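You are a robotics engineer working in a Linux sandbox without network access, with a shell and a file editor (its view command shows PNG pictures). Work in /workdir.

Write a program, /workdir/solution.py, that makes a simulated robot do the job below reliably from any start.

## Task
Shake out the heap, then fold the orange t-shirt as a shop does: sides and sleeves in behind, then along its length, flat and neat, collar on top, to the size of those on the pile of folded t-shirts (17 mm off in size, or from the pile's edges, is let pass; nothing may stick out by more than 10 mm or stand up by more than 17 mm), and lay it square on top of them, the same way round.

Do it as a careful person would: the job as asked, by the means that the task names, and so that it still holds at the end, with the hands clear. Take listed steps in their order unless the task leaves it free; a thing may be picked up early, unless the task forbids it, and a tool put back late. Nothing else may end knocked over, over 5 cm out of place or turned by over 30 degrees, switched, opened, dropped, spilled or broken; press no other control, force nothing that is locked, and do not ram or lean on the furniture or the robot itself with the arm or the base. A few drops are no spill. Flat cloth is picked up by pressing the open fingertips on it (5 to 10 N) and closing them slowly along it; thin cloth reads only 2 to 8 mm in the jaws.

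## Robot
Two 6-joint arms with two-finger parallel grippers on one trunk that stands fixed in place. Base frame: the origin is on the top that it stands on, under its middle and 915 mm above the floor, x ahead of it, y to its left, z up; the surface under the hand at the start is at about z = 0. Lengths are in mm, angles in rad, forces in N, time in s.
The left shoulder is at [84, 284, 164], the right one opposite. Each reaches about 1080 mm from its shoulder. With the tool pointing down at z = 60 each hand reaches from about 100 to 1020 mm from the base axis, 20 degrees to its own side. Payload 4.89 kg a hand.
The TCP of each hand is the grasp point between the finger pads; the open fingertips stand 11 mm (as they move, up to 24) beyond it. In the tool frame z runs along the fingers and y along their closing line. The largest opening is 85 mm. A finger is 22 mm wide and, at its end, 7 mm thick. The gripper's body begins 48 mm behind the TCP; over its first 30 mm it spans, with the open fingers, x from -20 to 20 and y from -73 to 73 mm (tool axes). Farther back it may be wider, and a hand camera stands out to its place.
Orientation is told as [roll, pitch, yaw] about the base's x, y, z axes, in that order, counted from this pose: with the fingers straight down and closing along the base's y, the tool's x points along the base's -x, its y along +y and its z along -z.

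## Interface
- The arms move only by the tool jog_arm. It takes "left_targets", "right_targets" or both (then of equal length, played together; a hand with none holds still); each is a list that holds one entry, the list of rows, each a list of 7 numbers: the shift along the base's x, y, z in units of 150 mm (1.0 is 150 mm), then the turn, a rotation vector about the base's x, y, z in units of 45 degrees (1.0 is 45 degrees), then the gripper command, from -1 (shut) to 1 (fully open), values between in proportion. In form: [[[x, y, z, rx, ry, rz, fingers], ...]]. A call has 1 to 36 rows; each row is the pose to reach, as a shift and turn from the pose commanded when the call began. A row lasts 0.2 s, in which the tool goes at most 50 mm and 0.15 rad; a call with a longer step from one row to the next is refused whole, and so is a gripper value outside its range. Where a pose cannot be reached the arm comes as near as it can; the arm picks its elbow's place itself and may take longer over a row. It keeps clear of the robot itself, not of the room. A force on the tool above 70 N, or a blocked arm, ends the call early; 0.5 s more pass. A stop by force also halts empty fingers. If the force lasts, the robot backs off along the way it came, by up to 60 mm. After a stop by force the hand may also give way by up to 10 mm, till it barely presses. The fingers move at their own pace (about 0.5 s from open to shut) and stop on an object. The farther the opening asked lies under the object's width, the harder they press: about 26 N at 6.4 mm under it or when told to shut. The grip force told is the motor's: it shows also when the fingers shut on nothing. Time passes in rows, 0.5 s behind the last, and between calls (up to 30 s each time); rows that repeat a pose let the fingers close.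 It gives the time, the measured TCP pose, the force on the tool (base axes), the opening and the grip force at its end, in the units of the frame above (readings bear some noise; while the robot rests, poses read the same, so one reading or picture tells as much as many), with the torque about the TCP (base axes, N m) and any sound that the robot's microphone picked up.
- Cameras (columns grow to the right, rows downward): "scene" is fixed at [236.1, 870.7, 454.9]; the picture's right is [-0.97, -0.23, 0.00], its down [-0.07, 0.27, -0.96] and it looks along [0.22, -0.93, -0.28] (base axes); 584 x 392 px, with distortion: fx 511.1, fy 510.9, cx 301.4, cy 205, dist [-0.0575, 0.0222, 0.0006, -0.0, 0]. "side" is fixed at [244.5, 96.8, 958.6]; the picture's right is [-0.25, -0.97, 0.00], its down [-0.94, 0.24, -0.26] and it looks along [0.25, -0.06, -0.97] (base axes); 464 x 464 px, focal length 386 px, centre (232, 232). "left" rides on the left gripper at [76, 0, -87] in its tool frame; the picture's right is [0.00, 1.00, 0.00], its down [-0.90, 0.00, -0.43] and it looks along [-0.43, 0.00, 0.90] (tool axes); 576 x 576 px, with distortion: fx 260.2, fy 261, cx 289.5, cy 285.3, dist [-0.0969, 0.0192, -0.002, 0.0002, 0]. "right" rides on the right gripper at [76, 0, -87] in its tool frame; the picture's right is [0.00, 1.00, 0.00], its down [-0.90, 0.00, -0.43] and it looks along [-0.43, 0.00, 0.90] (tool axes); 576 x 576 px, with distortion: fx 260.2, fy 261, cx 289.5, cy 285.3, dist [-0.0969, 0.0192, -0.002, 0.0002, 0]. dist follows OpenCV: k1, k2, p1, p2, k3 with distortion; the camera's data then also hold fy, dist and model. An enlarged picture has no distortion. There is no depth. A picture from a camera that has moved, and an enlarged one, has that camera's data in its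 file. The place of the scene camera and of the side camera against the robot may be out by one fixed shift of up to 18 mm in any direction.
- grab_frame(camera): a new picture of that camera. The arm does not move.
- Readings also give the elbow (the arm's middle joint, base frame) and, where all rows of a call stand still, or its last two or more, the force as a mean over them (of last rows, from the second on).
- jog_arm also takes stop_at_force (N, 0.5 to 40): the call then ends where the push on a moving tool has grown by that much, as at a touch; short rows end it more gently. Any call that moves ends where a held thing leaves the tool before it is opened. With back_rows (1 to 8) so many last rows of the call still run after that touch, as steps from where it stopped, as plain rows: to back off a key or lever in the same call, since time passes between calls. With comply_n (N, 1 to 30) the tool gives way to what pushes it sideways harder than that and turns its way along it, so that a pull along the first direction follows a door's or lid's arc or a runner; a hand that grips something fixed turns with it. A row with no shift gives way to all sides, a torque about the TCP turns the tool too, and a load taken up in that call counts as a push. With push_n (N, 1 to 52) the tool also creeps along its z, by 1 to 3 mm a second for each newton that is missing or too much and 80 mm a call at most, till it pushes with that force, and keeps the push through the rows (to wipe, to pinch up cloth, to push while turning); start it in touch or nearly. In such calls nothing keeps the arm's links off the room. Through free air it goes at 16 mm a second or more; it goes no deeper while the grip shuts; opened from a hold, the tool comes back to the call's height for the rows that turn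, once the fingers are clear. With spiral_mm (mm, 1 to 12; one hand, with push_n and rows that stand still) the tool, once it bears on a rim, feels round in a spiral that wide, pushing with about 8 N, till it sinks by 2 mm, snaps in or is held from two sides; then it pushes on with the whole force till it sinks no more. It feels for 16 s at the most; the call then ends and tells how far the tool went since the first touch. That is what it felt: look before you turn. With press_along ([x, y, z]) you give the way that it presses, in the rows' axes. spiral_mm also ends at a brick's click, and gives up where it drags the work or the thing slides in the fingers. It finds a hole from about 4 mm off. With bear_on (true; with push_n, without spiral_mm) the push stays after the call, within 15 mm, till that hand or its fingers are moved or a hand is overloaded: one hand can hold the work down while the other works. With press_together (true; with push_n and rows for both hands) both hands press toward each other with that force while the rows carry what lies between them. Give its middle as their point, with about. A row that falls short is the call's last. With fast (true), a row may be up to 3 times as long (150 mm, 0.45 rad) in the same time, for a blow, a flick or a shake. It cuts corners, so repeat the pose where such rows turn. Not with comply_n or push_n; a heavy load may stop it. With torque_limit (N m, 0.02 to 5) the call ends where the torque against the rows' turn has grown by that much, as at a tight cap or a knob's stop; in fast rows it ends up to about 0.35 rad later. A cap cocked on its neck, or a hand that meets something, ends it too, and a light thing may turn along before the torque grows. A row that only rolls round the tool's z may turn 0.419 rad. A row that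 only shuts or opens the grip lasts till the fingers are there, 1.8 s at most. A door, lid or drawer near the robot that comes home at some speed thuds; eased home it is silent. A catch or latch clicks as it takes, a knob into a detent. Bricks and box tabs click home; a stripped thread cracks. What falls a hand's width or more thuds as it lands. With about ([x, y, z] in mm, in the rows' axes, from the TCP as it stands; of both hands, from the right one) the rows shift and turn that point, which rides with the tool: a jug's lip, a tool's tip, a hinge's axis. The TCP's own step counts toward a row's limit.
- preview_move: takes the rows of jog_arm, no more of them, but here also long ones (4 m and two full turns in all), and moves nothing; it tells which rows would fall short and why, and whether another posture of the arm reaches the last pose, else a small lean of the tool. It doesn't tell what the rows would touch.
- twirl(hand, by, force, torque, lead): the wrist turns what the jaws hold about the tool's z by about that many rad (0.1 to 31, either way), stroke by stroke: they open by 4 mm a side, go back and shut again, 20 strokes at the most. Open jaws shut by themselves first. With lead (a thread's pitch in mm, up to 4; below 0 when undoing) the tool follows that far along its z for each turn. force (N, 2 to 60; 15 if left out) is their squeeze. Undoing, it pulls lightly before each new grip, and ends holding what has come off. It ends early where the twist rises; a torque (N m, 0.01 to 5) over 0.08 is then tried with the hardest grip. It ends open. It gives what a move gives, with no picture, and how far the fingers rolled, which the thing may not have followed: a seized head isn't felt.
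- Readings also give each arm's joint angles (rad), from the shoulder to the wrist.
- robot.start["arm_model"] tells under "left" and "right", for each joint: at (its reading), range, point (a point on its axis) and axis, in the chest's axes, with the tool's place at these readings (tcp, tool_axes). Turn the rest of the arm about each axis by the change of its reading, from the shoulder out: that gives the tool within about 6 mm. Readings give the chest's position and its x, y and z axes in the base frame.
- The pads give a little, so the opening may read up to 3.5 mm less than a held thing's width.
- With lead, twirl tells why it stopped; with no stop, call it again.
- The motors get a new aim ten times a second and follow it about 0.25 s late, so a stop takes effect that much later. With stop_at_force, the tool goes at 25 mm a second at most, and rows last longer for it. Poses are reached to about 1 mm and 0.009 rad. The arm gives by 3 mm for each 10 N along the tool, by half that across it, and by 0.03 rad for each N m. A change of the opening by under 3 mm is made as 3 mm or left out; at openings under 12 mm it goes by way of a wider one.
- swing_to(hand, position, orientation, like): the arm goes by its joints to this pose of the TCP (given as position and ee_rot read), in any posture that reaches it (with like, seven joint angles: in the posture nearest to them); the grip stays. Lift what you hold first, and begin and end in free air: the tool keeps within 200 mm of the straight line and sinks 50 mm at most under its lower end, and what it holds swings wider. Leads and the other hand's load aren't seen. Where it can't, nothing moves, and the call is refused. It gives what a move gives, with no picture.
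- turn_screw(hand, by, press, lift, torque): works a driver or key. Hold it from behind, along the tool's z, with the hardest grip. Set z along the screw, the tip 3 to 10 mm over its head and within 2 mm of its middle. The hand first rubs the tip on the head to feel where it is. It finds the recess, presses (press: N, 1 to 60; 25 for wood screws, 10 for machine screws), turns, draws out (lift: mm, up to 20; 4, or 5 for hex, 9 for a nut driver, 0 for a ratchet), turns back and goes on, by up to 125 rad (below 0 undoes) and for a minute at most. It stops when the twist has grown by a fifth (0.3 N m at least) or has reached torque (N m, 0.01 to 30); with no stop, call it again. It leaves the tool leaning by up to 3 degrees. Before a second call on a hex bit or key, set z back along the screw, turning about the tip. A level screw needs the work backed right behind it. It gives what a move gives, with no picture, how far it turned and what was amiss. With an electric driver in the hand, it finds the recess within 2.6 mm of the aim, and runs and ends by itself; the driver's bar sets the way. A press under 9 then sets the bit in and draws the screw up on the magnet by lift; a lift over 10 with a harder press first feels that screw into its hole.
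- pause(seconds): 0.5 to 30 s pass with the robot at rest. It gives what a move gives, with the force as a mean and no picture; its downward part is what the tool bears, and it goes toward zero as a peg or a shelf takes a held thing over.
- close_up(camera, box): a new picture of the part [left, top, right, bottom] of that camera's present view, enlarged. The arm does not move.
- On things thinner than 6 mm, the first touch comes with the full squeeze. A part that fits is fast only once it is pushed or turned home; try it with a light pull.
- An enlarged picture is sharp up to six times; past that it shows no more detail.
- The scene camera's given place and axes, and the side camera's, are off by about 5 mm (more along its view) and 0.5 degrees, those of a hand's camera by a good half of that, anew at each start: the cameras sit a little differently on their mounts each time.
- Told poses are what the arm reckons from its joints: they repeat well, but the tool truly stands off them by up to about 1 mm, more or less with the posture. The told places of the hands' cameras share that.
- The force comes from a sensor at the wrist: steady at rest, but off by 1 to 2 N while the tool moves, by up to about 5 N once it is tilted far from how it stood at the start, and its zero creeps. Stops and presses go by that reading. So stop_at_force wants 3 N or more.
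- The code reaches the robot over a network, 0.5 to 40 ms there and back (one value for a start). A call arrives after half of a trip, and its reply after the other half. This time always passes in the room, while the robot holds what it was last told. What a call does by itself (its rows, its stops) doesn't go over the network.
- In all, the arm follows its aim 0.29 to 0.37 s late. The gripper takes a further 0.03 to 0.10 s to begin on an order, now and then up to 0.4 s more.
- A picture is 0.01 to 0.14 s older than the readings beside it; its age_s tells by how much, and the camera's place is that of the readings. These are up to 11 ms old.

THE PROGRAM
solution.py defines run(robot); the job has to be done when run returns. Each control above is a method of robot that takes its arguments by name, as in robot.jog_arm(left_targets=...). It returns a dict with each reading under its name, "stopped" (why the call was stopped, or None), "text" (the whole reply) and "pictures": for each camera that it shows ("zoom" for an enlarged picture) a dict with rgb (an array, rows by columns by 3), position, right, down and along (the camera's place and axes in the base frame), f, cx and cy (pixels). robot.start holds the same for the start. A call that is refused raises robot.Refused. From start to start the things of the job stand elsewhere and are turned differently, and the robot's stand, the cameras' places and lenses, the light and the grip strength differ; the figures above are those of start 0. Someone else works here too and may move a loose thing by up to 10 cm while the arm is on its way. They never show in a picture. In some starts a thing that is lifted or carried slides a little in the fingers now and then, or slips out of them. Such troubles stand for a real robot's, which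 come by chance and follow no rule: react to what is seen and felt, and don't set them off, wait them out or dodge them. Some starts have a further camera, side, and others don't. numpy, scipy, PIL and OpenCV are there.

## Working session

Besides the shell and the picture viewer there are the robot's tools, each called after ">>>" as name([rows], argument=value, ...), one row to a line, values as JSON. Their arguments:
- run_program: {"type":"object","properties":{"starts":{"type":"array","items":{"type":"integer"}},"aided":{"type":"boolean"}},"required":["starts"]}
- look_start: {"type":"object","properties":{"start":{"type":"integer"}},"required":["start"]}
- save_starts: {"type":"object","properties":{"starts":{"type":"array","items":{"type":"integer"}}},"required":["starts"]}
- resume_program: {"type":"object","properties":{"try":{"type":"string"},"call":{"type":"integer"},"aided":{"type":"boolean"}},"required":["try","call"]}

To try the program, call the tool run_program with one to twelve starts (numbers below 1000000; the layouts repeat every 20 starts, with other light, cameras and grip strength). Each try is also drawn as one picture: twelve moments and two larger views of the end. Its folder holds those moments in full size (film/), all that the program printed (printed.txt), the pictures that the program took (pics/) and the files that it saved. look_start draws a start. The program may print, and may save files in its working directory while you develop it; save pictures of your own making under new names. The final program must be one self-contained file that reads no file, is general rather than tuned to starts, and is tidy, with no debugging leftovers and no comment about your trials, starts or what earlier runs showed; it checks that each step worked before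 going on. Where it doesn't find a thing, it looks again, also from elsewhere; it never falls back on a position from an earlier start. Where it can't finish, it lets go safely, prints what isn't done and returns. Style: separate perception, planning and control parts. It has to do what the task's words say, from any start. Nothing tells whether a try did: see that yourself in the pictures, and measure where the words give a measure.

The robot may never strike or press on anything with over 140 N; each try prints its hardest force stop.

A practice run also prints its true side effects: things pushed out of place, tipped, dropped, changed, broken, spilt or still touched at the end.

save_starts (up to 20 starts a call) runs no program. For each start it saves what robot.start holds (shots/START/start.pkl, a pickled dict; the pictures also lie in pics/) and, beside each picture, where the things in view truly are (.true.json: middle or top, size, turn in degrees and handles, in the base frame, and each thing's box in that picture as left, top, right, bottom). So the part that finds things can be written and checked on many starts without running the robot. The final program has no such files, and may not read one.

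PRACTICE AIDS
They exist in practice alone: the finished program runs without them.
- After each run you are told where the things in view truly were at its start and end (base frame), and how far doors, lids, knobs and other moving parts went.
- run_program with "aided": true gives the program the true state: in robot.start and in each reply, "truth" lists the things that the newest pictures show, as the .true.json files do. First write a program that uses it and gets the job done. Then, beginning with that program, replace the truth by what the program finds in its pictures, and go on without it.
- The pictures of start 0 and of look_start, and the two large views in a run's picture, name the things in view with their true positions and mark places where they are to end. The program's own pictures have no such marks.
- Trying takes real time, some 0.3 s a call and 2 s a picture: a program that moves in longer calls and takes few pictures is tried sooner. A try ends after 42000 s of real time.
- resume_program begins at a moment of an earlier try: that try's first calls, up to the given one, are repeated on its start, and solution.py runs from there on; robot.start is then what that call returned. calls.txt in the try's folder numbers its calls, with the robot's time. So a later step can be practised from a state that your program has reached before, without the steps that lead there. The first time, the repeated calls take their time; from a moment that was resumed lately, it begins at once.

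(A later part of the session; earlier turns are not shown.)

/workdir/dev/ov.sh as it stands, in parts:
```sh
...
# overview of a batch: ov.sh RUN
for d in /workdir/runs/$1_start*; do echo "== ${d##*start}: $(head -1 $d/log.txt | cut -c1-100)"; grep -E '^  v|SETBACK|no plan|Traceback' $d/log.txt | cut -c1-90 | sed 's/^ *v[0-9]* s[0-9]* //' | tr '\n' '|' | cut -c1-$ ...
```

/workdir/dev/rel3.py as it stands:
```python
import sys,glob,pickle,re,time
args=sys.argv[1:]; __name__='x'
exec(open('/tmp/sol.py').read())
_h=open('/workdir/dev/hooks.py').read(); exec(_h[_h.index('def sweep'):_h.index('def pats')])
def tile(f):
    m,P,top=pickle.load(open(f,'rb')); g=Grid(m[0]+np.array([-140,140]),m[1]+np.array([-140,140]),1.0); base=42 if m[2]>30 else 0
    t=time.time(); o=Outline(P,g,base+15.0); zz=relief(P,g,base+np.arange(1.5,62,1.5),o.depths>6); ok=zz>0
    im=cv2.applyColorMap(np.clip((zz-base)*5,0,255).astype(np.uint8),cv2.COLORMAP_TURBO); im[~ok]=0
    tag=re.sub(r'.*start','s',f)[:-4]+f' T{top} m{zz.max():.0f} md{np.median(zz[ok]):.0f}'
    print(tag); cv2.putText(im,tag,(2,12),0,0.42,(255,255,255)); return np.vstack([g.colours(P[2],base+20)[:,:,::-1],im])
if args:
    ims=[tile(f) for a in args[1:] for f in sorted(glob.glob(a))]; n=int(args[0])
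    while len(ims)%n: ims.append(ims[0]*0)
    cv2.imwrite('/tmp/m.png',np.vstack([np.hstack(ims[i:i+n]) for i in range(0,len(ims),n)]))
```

>>> run_program(starts=[23,32,34,37,38,39,20,25,31,27,22,36], aided=true)

```text
start 23: the program ran to its end; ended at 229 s after 166 calls; force stops 0; side effects: none; picture: runs/019_start23/film.png
truly, at the start (base frame, mm): orange t-shirt middle [354.0, 77.0, 32.0], its own corners (two of the hem, then the upper outer ends) [[350.0, 156.0, 1.0], [358.0, 84.0, 1.0], [256.0, 28.0, 1.0], [431.0, 132.0, 1.0]], the middle of its top edge [332.0, -7.0, 5.0], 21% lying open; salad spinner lid middle [578.0, 530.0, 148.0], turned to -0.0 degrees (shut 0.0, open 100.0); salad spinner crank middle [580.0, 375.0, 69.0], turned to -0.0 degrees (shut 0.0, open 360.0); salad spinner basket middle [580.0, 530.0, 63.0], turned to 0.0 degrees (shut 0.0, open 90.0); salad spinner middle [580.0, 522.0, 70.0], turned -90.0 degrees; nutcracker lever middle [833.0, 369.0, 245.0], turned to 85.0 degrees (shut 0.0, open 85.0); paper towel roll middle [846.0, 507.0, 140.0], turned -2.0 degrees; ramekin middle [587.0, -274.0, 23.0], turned -101.0 degrees; walnut middle [699.0, 278.0, 14.0], turned -122.0 degrees; sealed box of foil sheets middle [765.0, -100.0, 45.0], turned -76.0 degrees; rinsed brussels sprout middle [731.0, 591.0, 16.0], turned 2.0 degrees; walnut middle [695.0, 207.0, 14.0], turned -55.0 degrees; folded blue t-shirt middle [285.0, 518.0, 31.0], turned -84.0 degrees; rinsed brussels sprout middle [785.0, 620.0, 16.0], turned 7.0 degrees; hand coffee mill crank middle [465.0, 810.0, 169.0], turned to 0.0 degrees (shut 0.0, open 360.0); folded green t-shirt middle [289.0, 517.0, 10.0], turned -86.0 degrees
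truly, at the end (base frame, mm): orange t-shirt middle [279.0, 514.0, 54.0], its own corners (two of the hem, then the upper outer ends) [[368.0, 553.0, 48.0], [368.0, 501.0, 52.0], [272.0, 485.0, 51.0], [317.0, 469.0, 56.0]], the middle of its top edge [397.0, 515.0, 43.0], 26% lying open; salad spinner lid middle [578.0, 530.0, 148.0], turned to -0.0 degrees (shut 0.0, open 100.0); folded blue t-shirt middle [287.0, 518.0, 31.0], turned -84.0 degrees; folded green t-shirt middle [291.0, 517.0, 10.0], turned -86.0 degrees; hand coffee mill crank middle [465.0, 810.0, 169.0], turned to 0.0 degrees (shut 0.0, open 360.0); salad spinner basket middle [580.0, 530.0, 63.0], turned to 0.0 degrees (shut 0.0, open 90.0); salad spinner middle [580.0, 522.0, 70.0], turned -90.0 degrees; lid middle [265.0, 760.0, 56.0], turned -90.0 degrees; salad spinner crank middle [580.0, 375.0, 69.0], turned to -0.0 degrees (shut 0.0, open 360.0); snap lid tub middle [265.0, 760.0, 29.0], turned -90.0 degrees
truly, parts that move: salad spinner lid turns from 0 (shut) to 100 (open) degrees: -0 at the start, -0 to -0 on the way, -0 at the end; salad spinner crank turns from 0 (shut) to 360 (open) degrees: -0 at the start, -0 to -0 on the way, -0 at the end; salad spinner basket turns from 0 (shut) to 90 (open) degrees: 0 at the start, 0 to 0 on the way, 0 at the end; nutcracker lever turns from 0 (shut) to 85 (open) degrees: 85 at the start, 85 to 85 on the way, 85 at the end; hand coffee mill crank turns from 0 (shut) to 360 (open) degrees: 0 at the start, 0 to 0 on the way, 0 at the end; hand coffee mill grounds drawer slides from 0 (shut) to 75 (open) mm: 0 at the start, 0 to 0 on the way, 0 at the end

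start 32: the program ran to its end; ended at 230 s after 167 calls; force stops 0; side effects: none; picture: runs/019_start32/film.png
truly, at the start (base frame, mm): orange t-shirt middle [354.0, 77.0, 32.0], its own corners (two of the hem, then the upper outer ends) [[350.0, 156.0, 1.0], [358.0, 84.0, 1.0], [256.0, 28.0, 1.0], [431.0, 132.0, 1.0]], the middle of its top edge [332.0, -7.0, 5.0], 21% lying open; nutcracker lever middle [817.0, 372.0, 245.0], turned to 85.0 degrees (shut 0.0, open 85.0); salad spinner lid middle [578.0, 530.0, 148.0], turned to -0.0 degrees (shut 0.0, open 100.0); salad spinner crank middle [580.0, 375.0, 69.0], turned to -0.0 degrees (shut 0.0, open 360.0); sealed box of foil sheets middle [765.0, -100.0, 45.0], turned -76.0 degrees; paper towel roll middle [807.0, 499.0, 140.0], turned 3.0 degrees; walnut middle [656.0, 121.0, 14.0], turned 0.0 degrees; ramekin middle [561.0, -279.0, 23.0], turned -105.0 degrees; salad spinner basket middle [580.0, 530.0, 63.0], turned to 0.0 degrees (shut 0.0, open 90.0); salad spinner middle [580.0, 522.0, 70.0], turned -90.0 degrees; walnut middle [699.0, 293.0, 14.0], turned -97.0 degrees; walnut middle [676.0, 219.0, 14.0], turned -79.0 degrees; nutcracker middle [822.0, 269.0, 37.0], turned 3.0 degrees
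truly, at the end (base frame, mm): orange t-shirt middle [285.0, 533.0, 54.0], its own corners (two of the hem, then the upper outer ends) [[364.0, 558.0, 45.0], [371.0, 537.0, 49.0], [290.0, 544.0, 48.0], [245.0, 608.0, 47.0]], the middle of its top edge [409.0, 542.0, 43.0], 29% lying open; salad spinner lid middle [578.0, 530.0, 148.0], turned to -0.0 degrees (shut 0.0, open 100.0); folded blue t-shirt middle [305.0, 534.0, 31.0], turned -83.0 degrees; hand coffee mill crank middle [465.0, 810.0, 169.0], turned to 0.0 degrees (shut 0.0, open 360.0); folded green t-shirt middle [309.0, 534.0, 10.0], turned -84.0 degrees; salad spinner basket middle [580.0, 530.0, 63.0], turned to 0.0 degrees (shut 0.0, open 90.0); lid middle [265.0, 760.0, 56.0], turned -90.0 degrees; salad spinner middle [580.0, 522.0, 70.0], turned -90.0 degrees; salad spinner crank middle [580.0, 375.0, 69.0], turned to -0.0 degrees (shut 0.0, open 360.0); snap lid tub middle [265.0, 760.0, 29.0], turned -90.0 degrees
truly, parts that move: nutcracker lever turns from 0 (shut) to 85 (open) degrees: 85 at the start, 85 to 85 on the way, 85 at the end; salad spinner lid turns from 0 (shut) to 100 (open) degrees: -0 at the start, -0 to -0 on the way, -0 at the end; salad spinner crank turns from 0 (shut) to 360 (open) degrees: -0 at the start, -0 to -0 on the way, -0 at the end; salad spinner basket turns from 0 (shut) to 90 (open) degrees: 0 at the start, 0 to 0 on the way, 0 at the end; hand coffee mill crank turns from 0 (shut) to 360 (open) degrees: 0 at the start, 0 to 0 on the way, 0 at the end; hand coffee mill grounds drawer slides from 0 (shut) to 75 (open) mm: 0 at the start, 0 to 0 on the way, 0 at the end
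Not as asked: the width is off by 23 mm
Not as asked: the shirt sticks out over the pile by 19 mm

start 34: the program ran to its end; ended at 321 s after 214 calls; force stops 0; side effects: none; picture: runs/019_start34/film.png
truly, at the start (base frame, mm): orange t-shirt middle [336.0, 83.0, 32.0], its own corners (two of the hem, then the upper outer ends) [[340.0, 4.0, 1.0], [332.0, 76.0, 1.0], [434.0, 132.0, 1.0], [259.0, 28.0, 1.0]], the middle of its top edge [358.0, 167.0, 5.0], 21% lying open; salad spinner lid middle [578.0, 530.0, 148.0], turned to -0.0 degrees (shut 0.0, open 100.0); ramekin middle [557.0, -235.0, 23.0], turned -88.0 degrees; sealed box of foil sheets middle [765.0, -100.0, 45.0], turned -76.0 degrees; salad spinner crank middle [580.0, 375.0, 69.0], turned to -0.0 degrees (shut 0.0, open 360.0); salad spinner basket middle [580.0, 530.0, 63.0], turned to 0.0 degrees (shut 0.0, open 90.0); salad spinner middle [580.0, 522.0, 70.0], turned -90.0 degrees; nutcracker lever middle [811.0, 354.0, 245.0], turned to 85.0 degrees (shut 0.0, open 85.0); folded blue t-shirt middle [259.0, 518.0, 31.0], turned -82.0 degrees; walnut middle [659.0, 282.0, 14.0], turned -93.0 degrees; folded green t-shirt middle [263.0, 519.0, 10.0], turned -83.0 degrees; paper towel roll middle [841.0, 485.0, 140.0], turned 1.0 degrees
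truly, at the end (base frame, mm): orange t-shirt middle [246.0, 516.0, 54.0], its own corners (two of the hem, then the upper outer ends) [[342.0, 543.0, 52.0], [349.0, 526.0, 52.0], [257.0, 457.0, 51.0], [174.0, 597.0, 44.0]], the middle of its top edge [358.0, 532.0, 48.0], 27% lying open; salad spinner lid middle [578.0, 530.0, 148.0], turned to -0.0 degrees (shut 0.0, open 100.0); folded blue t-shirt middle [258.0, 518.0, 31.0], turned -82.0 degrees; hand coffee mill crank middle [465.0, 810.0, 169.0], turned to 0.0 degrees (shut 0.0, open 360.0); folded green t-shirt middle [262.0, 519.0, 10.0], turned -83.0 degrees; salad spinner basket middle [580.0, 530.0, 63.0], turned to 0.0 degrees (shut 0.0, open 90.0); salad spinner middle [580.0, 522.0, 70.0], turned -90.0 degrees; lid middle [265.0, 760.0, 56.0], turned -90.0 degrees; salad spinner crank middle [580.0, 375.0, 69.0], turned to -0.0 degrees (shut 0.0, open 360.0)
truly, parts that move: salad spinner lid turns from 0 (shut) to 100 (open) degrees: -0 at the start, -0 to -0 on the way, -0 at the end; salad spinner crank turns from 0 (shut) to 360 (open) degrees: -0 at the start, -0 to -0 on the way, -0 at the end; salad spinner basket turns from 0 (shut) to 90 (open) degrees: 0 at the start, 0 to 0 on the way, 0 at the end; nutcracker lever turns from 0 (shut) to 85 (open) degrees: 85 at the start, 85 to 85 on the way, 85 at the end; hand coffee mill crank turns from 0 (shut) to 360 (open) degrees: 0 at the start, 0 to 0 on the way, 0 at the end; hand coffee mill grounds drawer slides from 0 (shut) to 75 (open) mm: 0 at the start, 0 to 0 on the way, 0 at the end
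Not as asked: the shirt sticks out over the pile by 8 mm

start 37: the program ran to its end; ended at 185 s after 143 calls; force stops 0; side effects: none; picture: runs/019_start37/film.png
truly, at the start (base frame, mm): orange t-shirt middle [358.0, 80.0, 35.0], its own corners (two of the hem, then the upper outer ends) [[402.0, 73.0, 1.0], [352.0, 53.0, 2.0], [242.0, 71.0, 1.0], [398.0, 138.0, 1.0]], the middle of its top edge [329.0, 81.0, 56.0], 18% lying open; salad spinner lid middle [578.0, 530.0, 148.0], turned to -0.0 degrees (shut 0.0, open 100.0); salad spinner crank middle [580.0, 375.0, 69.0], turned to -0.0 degrees (shut 0.0, open 360.0); nutcracker lever middle [810.0, 368.0, 245.0], turned to 85.0 degrees (shut 0.0, open 85.0); salad spinner basket middle [580.0, 530.0, 63.0], turned to 0.0 degrees (shut 0.0, open 90.0); salad spinner middle [580.0, 522.0, 70.0], turned -90.0 degrees; paper towel roll middle [807.0, 506.0, 140.0], turned 0.0 degrees; sealed box of foil sheets middle [765.0, -100.0, 45.0], turned -76.0 degrees; walnut middle [686.0, 275.0, 14.0], turned -84.0 degrees; ramekin middle [540.0, -276.0, 23.0], turned -103.0 degrees; walnut middle [687.0, 206.0, 14.0], turned -50.0 degrees; walnut middle [662.0, 132.0, 14.0], turned -12.0 degrees; rinsed brussels sprout middle [741.0, 603.0, 16.0], turned 1.0 degrees; nutcracker middle [810.0, 265.0, 37.0], turned 0.0 degrees; folded blue t-shirt middle [284.0, 527.0, 31.0], turned -79.0 degrees; folded green t-shirt middle [288.0, 528.0, 10.0], turned -80.0 degrees
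truly, at the end (base frame, mm): orange t-shirt middle [276.0, 528.0, 54.0], its own corners (two of the hem, then the upper outer ends) [[367.0, 564.0, 57.0], [370.0, 518.0, 60.0], [297.0, 466.0, 50.0], [244.0, 606.0, 49.0]], the middle of its top edge [378.0, 566.0, 49.0], 27% lying open; salad spinner lid middle [578.0, 530.0, 148.0], turned to -0.0 degrees (shut 0.0, open 100.0); folded blue t-shirt middle [284.0, 526.0, 31.0], turned -79.0 degrees; hand coffee mill crank middle [465.0, 810.0, 169.0], turned to 0.0 degrees (shut 0.0, open 360.0); folded green t-shirt middle [288.0, 528.0, 10.0], turned -80.0 degrees; salad spinner basket middle [580.0, 530.0, 63.0], turned to 0.0 degrees (shut 0.0, open 90.0); lid middle [265.0, 760.0, 56.0], turned -90.0 degrees; salad spinner middle [580.0, 522.0, 70.0], turned -90.0 degrees; salad spinner crank middle [580.0, 375.0, 69.0], turned to -0.0 degrees (shut 0.0, open 360.0); snap lid tub middle [265.0, 760.0, 29.0], turned -90.0 degrees
truly, parts that move: salad spinner lid turns from 0 (shut) to 100 (open) degrees: -0 at the start, -0 to -0 on the way, -0 at the end; salad spinner crank turns from 0 (shut) to 360 (open) degrees: -0 at the start, -0 to -0 on the way, -0 at the end; nutcracker lever turns from 0 (shut) to 85 (open) degrees: 85 at the start, 85 to 85 on the way, 85 at the end; salad spinner basket turns from 0 (shut) to 90 (open) degrees: 0 at the start, 0 to 0 on the way, 0 at the end; hand coffee mill crank turns from 0 (shut) to 360 (open) degrees: 0 at the start, 0 to 0 on the way, 0 at the end; hand coffee mill grounds drawer slides from 0 (shut) to 75 (open) mm: 0 at the start, 0 to 0 on the way, 0 at the end
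Not as asked: the width is off by 37 mm
Not as asked: a side sticks out by 49 mm
Not as asked: the shirt sticks out over the pile by 49 mm

start 38: the program ran to its end; ended at 183 s after 145 calls; force stops 0; side effects: none; picture: runs/019_start38/film.png
truly, at the start (base frame, mm): orange t-shirt middle [358.0, 80.0, 35.0], its own corners (two of the hem, then the upper outer ends) [[402.0, 73.0, 1.0], [352.0, 53.0, 2.0], [242.0, 71.0, 1.0], [398.0, 138.0, 1.0]], the middle of its top edge [329.0, 81.0, 56.0], 18% lying open; salad spinner lid middle [578.0, 530.0, 148.0], turned to -0.0 degrees (shut 0.0, open 100.0); salad spinner basket middle [580.0, 530.0, 63.0], turned to 0.0 degrees (shut 0.0, open 90.0); salad spinner middle [580.0, 522.0, 70.0], turned -90.0 degrees; salad spinner crank middle [580.0, 375.0, 69.0], turned to -0.0 degrees (shut 0.0, open 360.0); nutcracker lever middle [809.0, 369.0, 245.0], turned to 85.0 degrees (shut 0.0, open 85.0); paper towel roll middle [818.0, 504.0, 140.0], turned 7.0 degrees; walnut middle [655.0, 289.0, 14.0], turned -113.0 degrees; ramekin middle [560.0, -274.0, 23.0], turned -110.0 degrees; sealed box of foil sheets middle [765.0, -100.0, 45.0], turned -76.0 degrees; folded blue t-shirt middle [285.0, 510.0, 31.0], turned -77.0 degrees; walnut middle [661.0, 210.0, 14.0], turned -84.0 degrees; folded green t-shirt middle [289.0, 511.0, 10.0], turned -78.0 degrees; hand coffee mill middle [530.0, 810.0, 74.0], turned -90.0 degrees; walnut middle [674.0, 129.0, 14.0], turned 3.0 degrees; nutcracker middle [819.0, 267.0, 37.0], turned 5.0 degrees
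truly, at the end (base frame, mm): orange t-shirt middle [284.0, 482.0, 56.0], its own corners (two of the hem, then the upper outer ends) [[312.0, 412.0, 2.0], [360.0, 496.0, 46.0], [311.0, 454.0, 62.0], [298.0, 591.0, 43.0]], the middle of its top edge [391.0, 517.0, 48.0], 26% lying open; salad spinner lid middle [578.0, 530.0, 148.0], turned to -0.0 degrees (shut 0.0, open 100.0); folded blue t-shirt middle [286.0, 511.0, 31.0], turned -77.0 degrees; folded green t-shirt middle [290.0, 512.0, 10.0], turned -78.0 degrees; hand coffee mill crank middle [465.0, 810.0, 169.0], turned to 0.0 degrees (shut 0.0, open 360.0); salad spinner basket middle [580.0, 530.0, 63.0], turned to 0.0 degrees (shut 0.0, open 90.0); salad spinner middle [580.0, 522.0, 70.0], turned -90.0 degrees; lid middle [265.0, 760.0, 56.0], turned -90.0 degrees; salad spinner crank middle [580.0, 375.0, 69.0], turned to -0.0 degrees (shut 0.0, open 360.0)
truly, parts that move: salad spinner lid turns from 0 (shut) to 100 (open) degrees: -0 at the start, -0 to -0 on the way, -0 at the end; salad spinner basket turns from 0 (shut) to 90 (open) degrees: 0 at the start, 0 to 0 on the way, 0 at the end; salad spinner crank turns from 0 (shut) to 360 (open) degrees: -0 at the start, -0 to -0 on the way, -0 at the end; nutcracker lever turns from 0 (shut) to 85 (open) degrees: 85 at the start, 85 to 85 on the way, 85 at the end; hand coffee mill crank turns from 0 (shut) to 360 (open) degrees: 0 at the start, 0 to 0 on the way, 0 at the end; hand coffee mill grounds drawer slides from 0 (shut) to 75 (open) mm: 0 at the start, 0 to 0 on the way, 0 at the end
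Not as asked: a side sticks out by 23 mm
Not as asked: the shirt sticks out over the pile by 20 mm

start 39: the program ran to its end; ended at 308 s after 184 calls; force stops 0; side effects: none; picture: runs/019_start39/film.png
truly, at the start (base frame, mm): orange t-shirt middle [336.0, 83.0, 32.0], its own corners (two of the hem, then the upper outer ends) [[340.0, 4.0, 1.0], [332.0, 76.0, 1.0], [434.0, 132.0, 1.0], [259.0, 28.0, 1.0]], the middle of its top edge [358.0, 167.0, 5.0], 21% lying open; salad spinner lid middle [578.0, 530.0, 148.0], turned to -0.0 degrees (shut 0.0, open 100.0); salad spinner crank middle [580.0, 375.0, 69.0], turned to -0.0 degrees (shut 0.0, open 360.0); ramekin middle [591.0, -252.0, 23.0], turned -84.0 degrees; sealed box of foil sheets middle [765.0, -100.0, 45.0], turned -76.0 degrees; salad spinner basket middle [580.0, 530.0, 63.0], turned to 0.0 degrees (shut 0.0, open 90.0); salad spinner middle [580.0, 522.0, 70.0], turned -90.0 degrees; nutcracker lever middle [815.0, 386.0, 245.0], turned to 85.0 degrees (shut 0.0, open 85.0); walnut middle [659.0, 290.0, 14.0], turned -104.0 degrees; folded blue t-shirt middle [294.0, 524.0, 31.0], turned -115.0 degrees; folded green t-shirt middle [292.0, 524.0, 10.0], turned -117.0 degrees; walnut middle [678.0, 127.0, 14.0], turned -14.0 degrees; paper towel roll middle [800.0, 510.0, 140.0], turned 0.0 degrees; walnut middle [673.0, 215.0, 14.0], turned -50.0 degrees
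truly, at the end (base frame, mm): orange t-shirt middle [469.0, 32.0, 14.0], its own corners (two of the hem, then the upper outer ends) [[557.0, 63.0, 18.0], [555.0, 9.0, 10.0], [475.0, -8.0, 9.0], [495.0, -2.0, 21.0]], the middle of its top edge [579.0, 41.0, 2.0], 26% lying open
truly, parts that move: salad spinner lid turns from 0 (shut) to 100 (open) degrees: -0 at the start, -0 to -0 on the way, -0 at the end; salad spinner crank turns from 0 (shut) to 360 (open) degrees: -0 at the start, -0 to -0 on the way, -0 at the end; salad spinner basket turns from 0 (shut) to 90 (open) degrees: 0 at the start, 0 to 0 on the way, 0 at the end; nutcracker lever turns from 0 (shut) to 85 (open) degrees: 85 at the start, 85 to 85 on the way, 85 at the end; hand coffee mill crank turns from 0 (shut) to 360 (open) degrees: 0 at the start, 0 to 0 on the way, 0 at the end; hand coffee mill grounds drawer slides from 0 (shut) to 75 (open) mm: 0 at the start, 0 to 0 on the way, 0 at the end
Not done: the arms cannot reach the shirt

start 20: the program ran to its end; ended at 182 s after 141 calls; force stops 0; side effects: none; picture: runs/019_start20/film.png
truly, at the start (base frame, mm): orange t-shirt middle [358.0, 80.0, 35.0], its own corners (two of the hem, then the upper outer ends) [[402.0, 73.0, 1.0], [352.0, 53.0, 2.0], [242.0, 70.0, 1.0], [398.0, 138.0, 1.0]], the middle of its top edge [329.0, 81.0, 56.0], 18% lying open; salad spinner crank middle [580.0, 375.0, 69.0], turned to -0.0 degrees (shut 0.0, open 360.0); sealed box of foil sheets middle [765.0, -100.0, 45.0], turned -76.0 degrees; ramekin middle [592.0, -240.0, 23.0], turned -102.0 degrees; salad spinner lid middle [578.0, 530.0, 148.0], turned to -0.0 degrees (shut 0.0, open 100.0); walnut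 middle [674.0, 141.0, 14.0], turned 8.0 degrees; nutcracker lever middle [832.0, 358.0, 245.0], turned to 85.0 degrees (shut 0.0, open 85.0); walnut middle [680.0, 289.0, 14.0], turned -80.0 degrees; salad spinner middle [580.0, 522.0, 70.0], turned -90.0 degrees; salad spinner basket middle [580.0, 530.0, 63.0], turned to 0.0 degrees (shut 0.0, open 90.0); walnut middle [697.0, 217.0, 14.0], turned -59.0 degrees; paper towel roll middle [792.0, 495.0, 140.0], turned -3.0 degrees; folded blue t-shirt middle [299.0, 514.0, 31.0], turned -85.0 degrees
truly, at the end (base frame, mm): orange t-shirt middle [293.0, 516.0, 54.0], its own corners (two of the hem, then the upper outer ends) [[377.0, 531.0, 56.0], [376.0, 490.0, 50.0], [301.0, 472.0, 51.0], [299.0, 581.0, 52.0]], the middle of its top edge [403.0, 527.0, 43.0], 27% lying open; salad spinner lid middle [578.0, 530.0, 148.0], turned to -0.0 degrees (shut 0.0, open 100.0); folded blue t-shirt middle [299.0, 515.0, 31.0], turned -85.0 degrees; folded green t-shirt middle [304.0, 513.0, 10.0], turned -87.0 degrees; hand coffee mill crank middle [465.0, 810.0, 169.0], turned to 0.0 degrees (shut 0.0, open 360.0); salad spinner basket middle [580.0, 530.0, 63.0], turned to 0.0 degrees (shut 0.0, open 90.0); salad spinner middle [580.0, 522.0, 70.0], turned -90.0 degrees; lid middle [265.0, 760.0, 56.0], turned -90.0 degrees; salad spinner crank middle [580.0, 375.0, 69.0], turned to -0.0 degrees (shut 0.0, open 360.0)
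truly, parts that move: salad spinner crank turns from 0 (shut) to 360 (open) degrees: -0 at the start, -0 to -0 on the way, -0 at the end; salad spinner lid turns from 0 (shut) to 100 (open) degrees: -0 at the start, -0 to -0 on the way, -0 at the end; nutcracker lever turns from 0 (shut) to 85 (open) degrees: 85 at the start, 85 to 85 on the way, 85 at the end; salad spinner basket turns from 0 (shut) to 90 (open) degrees: 0 at the start, 0 to 0 on the way, 0 at the end; hand coffee mill crank turns from 0 (shut) to 360 (open) degrees: 0 at the start, 0 to 0 on the way, 0 at the end; hand coffee mill grounds drawer slides from 0 (shut) to 75 (open) mm: 0 at the start, 0 to 0 on the way, 0 at the end

start 25: the program ran to its end; ended at 222 s after 153 calls; force stops 0; side effects: none; picture: runs/019_start25/film.png
truly, at the start (base frame, mm): orange t-shirt middle [332.0, 80.0, 35.0], its own corners (two of the hem, then the upper outer ends) [[288.0, 87.0, 1.0], [338.0, 107.0, 2.0], [448.0, 89.0, 1.0], [292.0, 22.0, 1.0]], the middle of its top edge [362.0, 79.0, 56.0], 18% lying open; nutcracker lever middle [835.0, 382.0, 245.0], turned to 85.0 degrees (shut 0.0, open 85.0); salad spinner lid middle [578.0, 530.0, 148.0], turned to -0.0 degrees (shut 0.0, open 100.0); paper towel roll middle [819.0, 512.0, 140.0], turned 2.0 degrees; salad spinner crank middle [580.0, 375.0, 69.0], turned to -0.0 degrees (shut 0.0, open 360.0); salad spinner basket middle [580.0, 530.0, 63.0], turned to 0.0 degrees (shut 0.0, open 90.0); salad spinner middle [580.0, 522.0, 70.0], turned -90.0 degrees; ramekin middle [554.0, -256.0, 23.0], turned -72.0 degrees; walnut middle [704.0, 273.0, 14.0], turned -111.0 degrees; sealed box of foil sheets middle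 [765.0, -100.0, 45.0], turned -76.0 degrees; nutcracker middle [836.0, 279.0, 37.0], turned 1.0 degrees; walnut middle [687.0, 206.0, 14.0], turned -50.0 degrees; rinsed brussels sprout middle [781.0, 648.0, 16.0], turned 1.0 degrees; walnut middle [662.0, 122.0, 14.0], turned -21.0 degrees; rinsed brussels sprout middle [722.0, 716.0, 16.0], turned -3.0 degrees
truly, at the end (base frame, mm): orange t-shirt middle [292.0, 495.0, 54.0], its own corners (two of the hem, then the upper outer ends) [[381.0, 490.0, 54.0], [375.0, 447.0, 50.0], [274.0, 412.0, 51.0], [326.0, 458.0, 59.0]], the middle of its top edge [401.0, 481.0, 43.0], 28% lying open
truly, parts that move: nutcracker lever turns from 0 (shut) to 85 (open) degrees: 85 at the start, 85 to 85 on the way, 85 at the end; salad spinner lid turns from 0 (shut) to 100 (open) degrees: -0 at the start, -0 to -0 on the way, -0 at the end; salad spinner crank turns from 0 (shut) to 360 (open) degrees: -0 at the start, -0 to -0 on the way, -0 at the end; salad spinner basket turns from 0 (shut) to 90 (open) degrees: 0 at the start, 0 to 0 on the way, 0 at the end; hand coffee mill crank turns from 0 (shut) to 360 (open) degrees: 0 at the start, 0 to 0 on the way, 0 at the end; hand coffee mill grounds drawer slides from 0 (shut) to 75 (open) mm: 0 at the start, 0 to 0 on the way, 0 at the end
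Not done: the arms have no way to a place

start 31: the program ran to its end; ended at 240 s after 153 calls; force stops 0; side effects: none; picture: runs/019_start31/film.png
truly, at the start (base frame, mm): orange t-shirt middle [358.0, 80.0, 35.0], its own corners (two of the hem, then the upper outer ends) [[402.0, 73.0, 1.0], [352.0, 53.0, 2.0], [242.0, 71.0, 1.0], [398.0, 138.0, 1.0]], the middle of its top edge [329.0, 81.0, 56.0], 18% lying open; salad spinner lid middle [578.0, 530.0, 148.0], turned to -0.0 degrees (shut 0.0, open 100.0); salad spinner crank middle [580.0, 375.0, 69.0], turned to -0.0 degrees (shut 0.0, open 360.0); ramekin middle [569.0, -214.0, 23.0], turned -85.0 degrees; salad spinner basket middle [580.0, 530.0, 63.0], turned to 0.0 degrees (shut 0.0, open 90.0); salad spinner middle [580.0, 522.0, 70.0], turned -90.0 degrees; sealed box of foil sheets middle [765.0, -100.0, 45.0], turned -76.0 degrees; nutcracker lever middle [819.0, 367.0, 245.0], turned to 85.0 degrees (shut 0.0, open 85.0); walnut middle [698.0, 286.0, 14.0], turned -73.0 degrees; folded blue t-shirt middle [283.0, 502.0, 31.0], turned -100.0 degrees; paper towel roll middle [832.0, 502.0, 140.0], turned -1.0 degrees; walnut middle [666.0, 214.0, 14.0], turned -40.0 degrees; folded green t-shirt middle [284.0, 491.0, 10.0], turned -101.0 degrees; walnut middle [663.0, 153.0, 14.0], turned -6.0 degrees; nutcracker middle [817.0, 264.0, 37.0], turned -1.0 degrees
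truly, at the end (base frame, mm): orange t-shirt middle [269.0, 503.0, 56.0], its own corners (two of the hem, then the upper outer ends) [[372.0, 519.0, 51.0], [372.0, 475.0, 50.0], [258.0, 445.0, 50.0], [209.0, 552.0, 57.0]], the middle of its top edge [376.0, 481.0, 56.0], 26% lying open
truly, parts that move: salad spinner lid turns from 0 (shut) to 100 (open) degrees: -0 at the start, -0 to -0 on the way, -0 at the end; salad spinner crank turns from 0 (shut) to 360 (open) degrees: -0 at the start, -0 to -0 on the way, -0 at the end; salad spinner basket turns from 0 (shut) to 90 (open) degrees: 0 at the start, 0 to 0 on the way, 0 at the end; nutcracker lever turns from 0 (shut) to 85 (open) degrees: 85 at the start, 85 to 85 on the way, 85 at the end; hand coffee mill crank turns from 0 (shut) to 360 (open) degrees: 0 at the start, 0 to 0 on the way, 0 at the end; hand coffee mill grounds drawer slides from 0 (shut) to 75 (open) mm: 0 at the start, 0 to 0 on the way, 0 at the end
Not as asked: the length is off by 15 mm
Not done: the arms have no way to a place

start 27: the program ran to its end; ended at 273 s after 189 calls; force stops 0; side effects: none; picture: runs/019_start27/film.png
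truly, at the start (base frame, mm): orange t-shirt middle [336.0, 83.0, 32.0], its own corners (two of the hem, then the upper outer ends) [[340.0, 4.0, 1.0], [332.0, 76.0, 1.0], [434.0, 132.0, 1.0], [259.0, 28.0, 1.0]], the middle of its top edge [358.0, 167.0, 5.0], 21% lying open; salad spinner lid middle [578.0, 530.0, 148.0], turned to -0.0 degrees (shut 0.0, open 100.0); salad spinner crank middle [580.0, 375.0, 69.0], turned to -0.0 degrees (shut 0.0, open 360.0); salad spinner basket middle [580.0, 530.0, 63.0], turned to 0.0 degrees (shut 0.0, open 90.0); salad spinner middle [580.0, 522.0, 70.0], turned -90.0 degrees; nutcracker lever middle [824.0, 374.0, 245.0], turned to 85.0 degrees (shut 0.0, open 85.0); sealed box of foil sheets middle [765.0, -100.0, 45.0], turned -76.0 degrees; ramekin middle [582.0, -240.0, 23.0], turned -79.0 degrees; paper towel roll middle [790.0, 501.0, 140.0], turned -1.0 degrees; walnut middle [659.0, 272.0, 14.0], turned -75.0 degrees; walnut middle [707.0, 128.0, 14.0], turned -10.0 degrees; folded blue t-shirt middle [305.0, 506.0, 31.0], turned -86.0 degrees; folded green t-shirt middle [309.0, 504.0, 10.0], turned -87.0 degrees; walnut middle [687.0, 206.0, 14.0], turned -50.0 degrees
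truly, at the end (base frame, mm): orange t-shirt middle [297.0, 509.0, 54.0], its own corners (two of the hem, then the upper outer ends) [[370.0, 545.0, 59.0], [383.0, 504.0, 55.0], [306.0, 444.0, 51.0], [297.0, 566.0, 51.0]], the middle of its top edge [408.0, 523.0, 43.0], 28% lying open; salad spinner lid middle [578.0, 530.0, 148.0], turned to -0.0 degrees (shut 0.0, open 100.0); folded blue t-shirt middle [308.0, 504.0, 31.0], turned -84.0 degrees; folded green t-shirt middle [312.0, 504.0, 10.0], turned -85.0 degrees; hand coffee mill crank middle [465.0, 810.0, 169.0], turned to 0.0 degrees (shut 0.0, open 360.0); salad spinner basket middle [580.0, 530.0, 63.0], turned to 0.0 degrees (shut 0.0, open 90.0); salad spinner middle [580.0, 522.0, 70.0], turned -90.0 degrees; salad spinner crank middle [580.0, 375.0, 69.0], turned to -0.0 degrees (shut 0.0, open 360.0); lid middle [265.0, 760.0, 56.0], turned -90.0 degrees
truly, parts that move: salad spinner lid turns from 0 (shut) to 100 (open) degrees: -0 at the start, -0 to -0 on the way, -0 at the end; salad spinner crank turns from 0 (shut) to 360 (open) degrees: -0 at the start, -0 to -0 on the way, -0 at the end; salad spinner basket turns from 0 (shut) to 90 (open) degrees: 0 at the start, 0 to 0 on the way, 0 at the end; nutcracker lever turns from 0 (shut) to 85 (open) degrees: 85 at the start, 85 to 85 on the way, 85 at the end; hand coffee mill crank turns from 0 (shut) to 360 (open) degrees: 0 at the start, 0 to 0 on the way, 0 at the end; hand coffee mill grounds drawer slides from 0 (shut) to 75 (open) mm: 0 at the start, 0 to 0 on the way, 0 at the end
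Not as asked: the shirt sticks out over the pile by 7 mm

start 22: the program ran to its end; ended at 185 s after 141 calls; force stops 0; side effects: none; picture: runs/019_start22/film.png
truly, at the start (base frame, mm): orange t-shirt middle [354.0, 77.0, 32.0], its own corners (two of the hem, then the upper outer ends) [[350.0, 156.0, 1.0], [358.0, 84.0, 1.0], [256.0, 28.0, 1.0], [431.0, 132.0, 1.0]], the middle of its top edge [332.0, -7.0, 5.0], 21% lying open; ramekin middle [571.0, -223.0, 23.0], turned -116.0 degrees; sealed box of foil sheets middle [765.0, -100.0, 45.0], turned -76.0 degrees; salad spinner crank middle [580.0, 375.0, 69.0], turned to -0.0 degrees (shut 0.0, open 360.0); salad spinner lid middle [578.0, 530.0, 148.0], turned to -0.0 degrees (shut 0.0, open 100.0); nutcracker lever middle [825.0, 384.0, 245.0], turned to 85.0 degrees (shut 0.0, open 85.0); walnut middle [658.0, 289.0, 14.0], turned -74.0 degrees; salad spinner middle [580.0, 522.0, 70.0], turned -90.0 degrees; salad spinner basket middle [580.0, 530.0, 63.0], turned to 0.0 degrees (shut 0.0, open 90.0); walnut middle [694.0, 209.0, 14.0], turned -62.0 degrees; walnut middle [706.0, 120.0, 14.0], turned -1.0 degrees
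truly, at the end (base frame, mm): orange t-shirt middle [259.0, 526.0, 54.0], its own corners (two of the hem, then the upper outer ends) [[364.0, 502.0, 52.0], [350.0, 465.0, 64.0], [238.0, 497.0, 51.0], [244.0, 634.0, 55.0]], the middle of its top edge [364.0, 493.0, 55.0], 28% lying open; salad spinner lid middle [578.0, 530.0, 148.0], turned to -0.0 degrees (shut 0.0, open 100.0); folded blue t-shirt middle [271.0, 519.0, 31.0], turned -109.0 degrees; hand coffee mill crank middle [465.0, 810.0, 169.0], turned to 0.0 degrees (shut 0.0, open 360.0); folded green t-shirt middle [269.0, 515.0, 10.0], turned -111.0 degrees; salad spinner basket middle [580.0, 530.0, 63.0], turned to 0.0 degrees (shut 0.0, open 90.0); salad spinner middle [580.0, 522.0, 70.0], turned -90.0 degrees; lid middle [265.0, 760.0, 56.0], turned -90.0 degrees; salad spinner crank middle [580.0, 375.0, 69.0], turned to -0.0 degrees (shut 0.0, open 360.0)
truly, parts that move: salad spinner crank turns from 0 (shut) to 360 (open) degrees: -0 at the start, -0 to -0 on the way, -0 at the end; salad spinner lid turns from 0 (shut) to 100 (open) degrees: -0 at the start, -0 to -0 on the way, -0 at the end; nutcracker lever turns from 0 (shut) to 85 (open) degrees: 85 at the start, 85 to 85 on the way, 85 at the end; salad spinner basket turns from 0 (shut) to 90 (open) degrees: 0 at the start, 0 to 0 on the way, 0 at the end; hand coffee mill crank turns from 0 (shut) to 360 (open) degrees: 0 at the start, 0 to 0 on the way, 0 at the end; hand coffee mill grounds drawer slides from 0 (shut) to 75 (open) mm: 0 at the start, 0 to 0 on the way, 0 at the end
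Not as asked: a side sticks out by 13 mm
Not as asked: the shirt sticks out over the pile by 9 mm

start 36: the program ran to its end; ended at 158 s after 101 calls; force stops 0; side effects: none; picture: runs/019_start36/film.png
truly, at the start (base frame, mm): orange t-shirt middle [354.0, 77.0, 32.0], its own corners (two of the hem, then the upper outer ends) [[350.0, 156.0, 1.0], [358.0, 84.0, 1.0], [256.0, 28.0, 1.0], [431.0, 132.0, 1.0]], the middle of its top edge [332.0, -7.0, 5.0], 21% lying open; salad spinner crank middle [580.0, 375.0, 69.0], turned to -0.0 degrees (shut 0.0, open 360.0); salad spinner lid middle [578.0, 530.0, 148.0], turned to -0.0 degrees (shut 0.0, open 100.0); nutcracker lever middle [821.0, 363.0, 245.0], turned to 85.0 degrees (shut 0.0, open 85.0); salad spinner middle [580.0, 522.0, 70.0], turned -90.0 degrees; salad spinner basket middle [580.0, 530.0, 63.0], turned to 0.0 degrees (shut 0.0, open 90.0); walnut middle [664.0, 290.0, 14.0], turned -97.0 degrees; ramekin middle [575.0, -257.0, 23.0], turned -84.0 degrees; walnut middle [678.0, 212.0, 14.0], turned -16.0 degrees; sealed box of foil sheets middle [765.0, -100.0, 45.0], turned -76.0 degrees; paper towel roll middle [808.0, 501.0, 140.0], turned 2.0 degrees; walnut middle [691.0, 154.0, 14.0], turned -8.0 degrees; nutcracker middle [822.0, 260.0, 37.0], turned 0.0 degrees; folded blue t-shirt middle [275.0, 532.0, 31.0], turned -67.0 degrees
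truly, at the end (base frame, mm): orange t-shirt middle [450.0, 29.0, 15.0], its own corners (two of the hem, then the upper outer ends) [[541.0, 43.0, 4.0], [546.0, 0.0, 9.0], [441.0, -20.0, 9.0], [471.0, -11.0, 16.0]], the middle of its top edge [558.0, 45.0, 7.0], 26% lying open
truly, parts that move: salad spinner crank turns from 0 (shut) to 360 (open) degrees: -0 at the start, -0 to -0 on the way, -0 at the end; salad spinner lid turns from 0 (shut) to 100 (open) degrees: -0 at the start, -0 to -0 on the way, -0 at the end; nutcracker lever turns from 0 (shut) to 85 (open) degrees: 85 at the start, 85 to 85 on the way, 85 at the end; salad spinner basket turns from 0 (shut) to 90 (open) degrees: 0 at the start, 0 to 0 on the way, 0 at the end; hand coffee mill crank turns from 0 (shut) to 360 (open) degrees: 0 at the start, 0 to 0 on the way, 0 at the end; hand coffee mill grounds drawer slides from 0 (shut) to 75 (open) mm: 0 at the start, 0 to 0 on the way, 0 at the end
Not done: the arms cannot reach the shirt
```

```bash
cd /workdir && for d in runs/019_start*; do echo "== ${d##*start}: $(grep -E '^  v|SETBACK|no plan|Traceback' $d/log.txt | sed 's/^ *v[0-9]* s[0-9]* //' | sed -E 's/ -?[0-9]+ \[/[/; s/Dangle/D/; s/^v([0-9]+) /\1:/; s/ Fold//' | cut -c1-70 | tr '\n' '|' | cut -c1-800)"; done
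```

```text
== 20: 1: D|2: h320[-1  0]|3:m1038 b34 f0 h416[1 0]|4:m1290 b5 f0 side 1 89|5: side -1 90|6:strip 184 x 437 r8|7:packet 188 x 223 r2 d8|8:laid 193 x 229 r3 d13 o[0,1,6,3] 0|
== 22: 1: D|2: h320[-1  0]|3:m864 b133 f0 h416[1 0]|4:m1278 b6 f0 side 1 89|5: side -1 91|6:strip 184 x 439 r13|7:packet 194 x 218 r2 d16|8:laid 199 x 221 r4 d20 o[-9,1,8,9] 1|
== 23: 1: D|2: h320[-1  0]|3:m684 b196 f0 h380[0 1]|4:m1020 b17 f1 h416[1 0]|5:m894 b24 f0 h416[1 0]|6:m1176 b11 f0 side 1 88|7: side -1 90|8:strip 172 x 441 r4|9:packet 178 x 221 r5 d18|10:laid 176 x 219 r4 d19 o[-1,-10,-5,0] -2|
== 25: 1: D|2: h320[-1  0]|3:m918 b169 f0 h380[0 1]|4:m798 b23 f0 h416[1 0]|5:m858 b34 f0 h380[0 1]|6:m648 b66 f1 h416[1 0]|7:m1272 b8 f0 side 1 89|8: side -1 90|9:strip 184 x 442 r7|10:packet 190 x 218 r1 d13|11:laid 194 x 227 r5 d21 o[3,-4,1,9] -1|SETBACK the arms have no way to a place|
== 27: 1: D|2: h320[-1  0]|3:m864 b185 f1 h380[0 1]|4:m582 b49 f0 h394[0 1]|5:m714 b14 f0 h416[1 0]|6:m1068 b17 f0 h416[1 0]|7:m942 b12 f0 h416[1 0]|8:m1242 b7 f0 side 1 89|9: side -1 90|10:strip 183 x 436 r9|11:packet 189 x 224 r3 d10|12:laid 192 x 229 r4 d15 o[3,-3,7,4] 1|
== 31: 1: D|2: h320[-1  0]|3:m1098 b36 f0 h380[0 1]|SETBACK-retry grip|4:m732 b40 f1 h380[0 1]|5:m1134 b9 f1 h416[1 0]|6:m1038 b12 f0 h416[1 0]|7:m1110 b10 f0 side 1 89|8: side -1 86|9:strip 188 x 437 r7|10:packet 197 x 213 r4 d13|11:laid 194 x 213 r3 d18 o[-11,-5,2,8] 0|SETBACK the arms have no way to a place|
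== 32: 1: D|2: h320[-1  0]|3:m552 b195 f0 h380[0 1]|4:m1104 b13 f1 h416[1 0]|5:m876 b21 f0 h416[1 0]|6:m1098 b12 f0 side 1 88|7: side -1 87|8:strip 185 x 443 r10|9:packet 194 x 223 r3 d19|10:laid 209 x 232 r3 d34 o[-6,5,19,10] 1|
== 34: 1: D|2: h320[-1  0]|3:m810 b140 f0 h416[1 0]|4:m1302 b7 f1 h416[0 1]|5:m1422 b10 f1 h416[1 0]|6:m978 b17 f0 h380[0 1]|7:m774 b24 f1 h416[1 0]|8:m1038 b31 f0 h416[1 0]|9:m948 b22 f0 h416[1 0]|10:m1254 b7 f0 side 1 89|11: side -1 89|SETBACK-retry grip|12:strip 176 x 445 r7|13:packet 190 x 220 r2 d13|14:laid 193 x 226 r3 d22 o[-4,-1,8,8] 4|
== 36: 1: D|2: h320[-1  0]|3:m600 b193 f0 h380[0 1]|4:m1044 b9 f1 h416[1 0]|5:m1320 b9 f0 side 1 89|6: side -1 94|7:strip 173 x 449 r3|8:packet 184 x 217 r3 d15|    no plan|SETBACK the arms cannot reach the shirt|
== 37: 1: D|2: h320[-1  0]|3:m924 b51 f0 h416[1 0]|4:m1272 b4 f0 side 1 89|5: side -1 92|6:strip 185 x 438 r6|7:packet 191 x 216 r2 d10|8:laid 228 x 223 r49 d16 o[-9,-9,49,6] 4|
== 38: 1: D|2: h320[-1  0]|3:m978 b98 f0 h416[1 0]|SETBACK-retry grip|4:m1218 b8 f0 side 1 88|5: side -1 87|6:strip 179 x 438 r6|7:packet 196 x 225 r23 d6|8:laid 185 x 228 r6 d19 o[0,-7,-11,20] 3|
== 39: 1: D|2: h320[-1  0]|3:m876 b130 f0 h416[1 0]|4:m1182 b13 f1 h416[0 1]|5:m1440 b6 f1 h416[1 0]|6:m876 b35 f0 h394[0 1]|7:m528 b65 f1 h380[0 1]|8:m450 b60 f1 h416[1 0]|    no plan|9:m486 b57 f0 D|10: h320[-1  0]|11:m1038 b122 f0 h416[1 0]|12:m1104 b25 f0 h416[1 0]|13:m1410 b6 f0 side 1 89|14: side -1 90|15:strip 177 x 441 r4|16:packet 181 x 221 r1 d18|    no plan|SETBACK the arms cannot reach the shirt|
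```

```bash
cd /workdir && python3 dev/rel3.py 5 'runs/019_start*/laid*.pkl' | tr '\n' ';'; echo; for d in runs/019_start*; do echo "== ${d##*start}: $(grep -A40 ' laid ' $d/log.txt | grep -E 'truth|pat ' | sed -E 's/.*top ([0-9.]+).*/T\1/' | tr -s ' ' | tr '\n' ' ')"; done
```

```text
s20/laid4 T75.0 m81 md72;s22/laid4 T81.0 m82 md68;s23/laid4 T90.0 m86 md64;s25/laid4 T78.0 m76 md63;s27/laid4 T76.0 m82 md70;s31/laid4 T93.0 m96 md70;s32/laid4 T83.0 m84 md69;s34/laid4 T82.0 m80 md64;s37/laid4 T76.0 m75 md60;s38/laid4 T89.0 m88 md69;
== 20: T75.0 T75.0  pat [314. 549.] 81.0 T72.0  pat [239. 539.] 81.0 T72.0  pat [233. 431.] 79.5 T71.0 T71.0 
== 22: T81.0 T81.0  pat [254. 597.] 82.5 T75.0  pat [212. 618.] 78.0 T75.0  pat [232. 515.] 76.5 T75.0 T75.0 
== 23: T90.0 T90.0  pat [217. 442.] 85.5 T80.0  pat [204. 553.] 79.5 T80.0  pat [292. 507.] 76.5 T80.0 T80.0 
== 25: T78.0 T78.0 
== 27: T76.0 T76.0  pat [243. 531.] 82.5 T76.0  pat [280. 582.] 81.0 T73.0  pat [318. 557.] 79.5 T73.0 T73.0 
== 31: T93.0 T93.0 
== 32: T83.0 T83.0  pat [240. 481.] 84.0 T81.0  pat [234. 436.] 84.0 T79.0  pat [195. 563.] 84.0 T75.0 T75.0 
== 34: T82.0 T82.0  pat [201. 455.] 79.5 T82.0  pat [196. 575.] 79.5 T77.0  pat [245. 595.] 75.0 T78.0 T78.0 
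== 36: 
== 37: T76.0 T76.0  pat [218. 457.] 75.0 T75.0  pat [216. 553.] 70.5 T75.0  pat [252. 601.] 69.0 T71.0 T71.0 
== 38: T89.0 T89.0  pat [282. 479.] 88.5 T84.0  pat [305. 437.] 85.5 T84.0  pat [252. 445.] 85.5 T83.0 T83.0 
== 39: 
```

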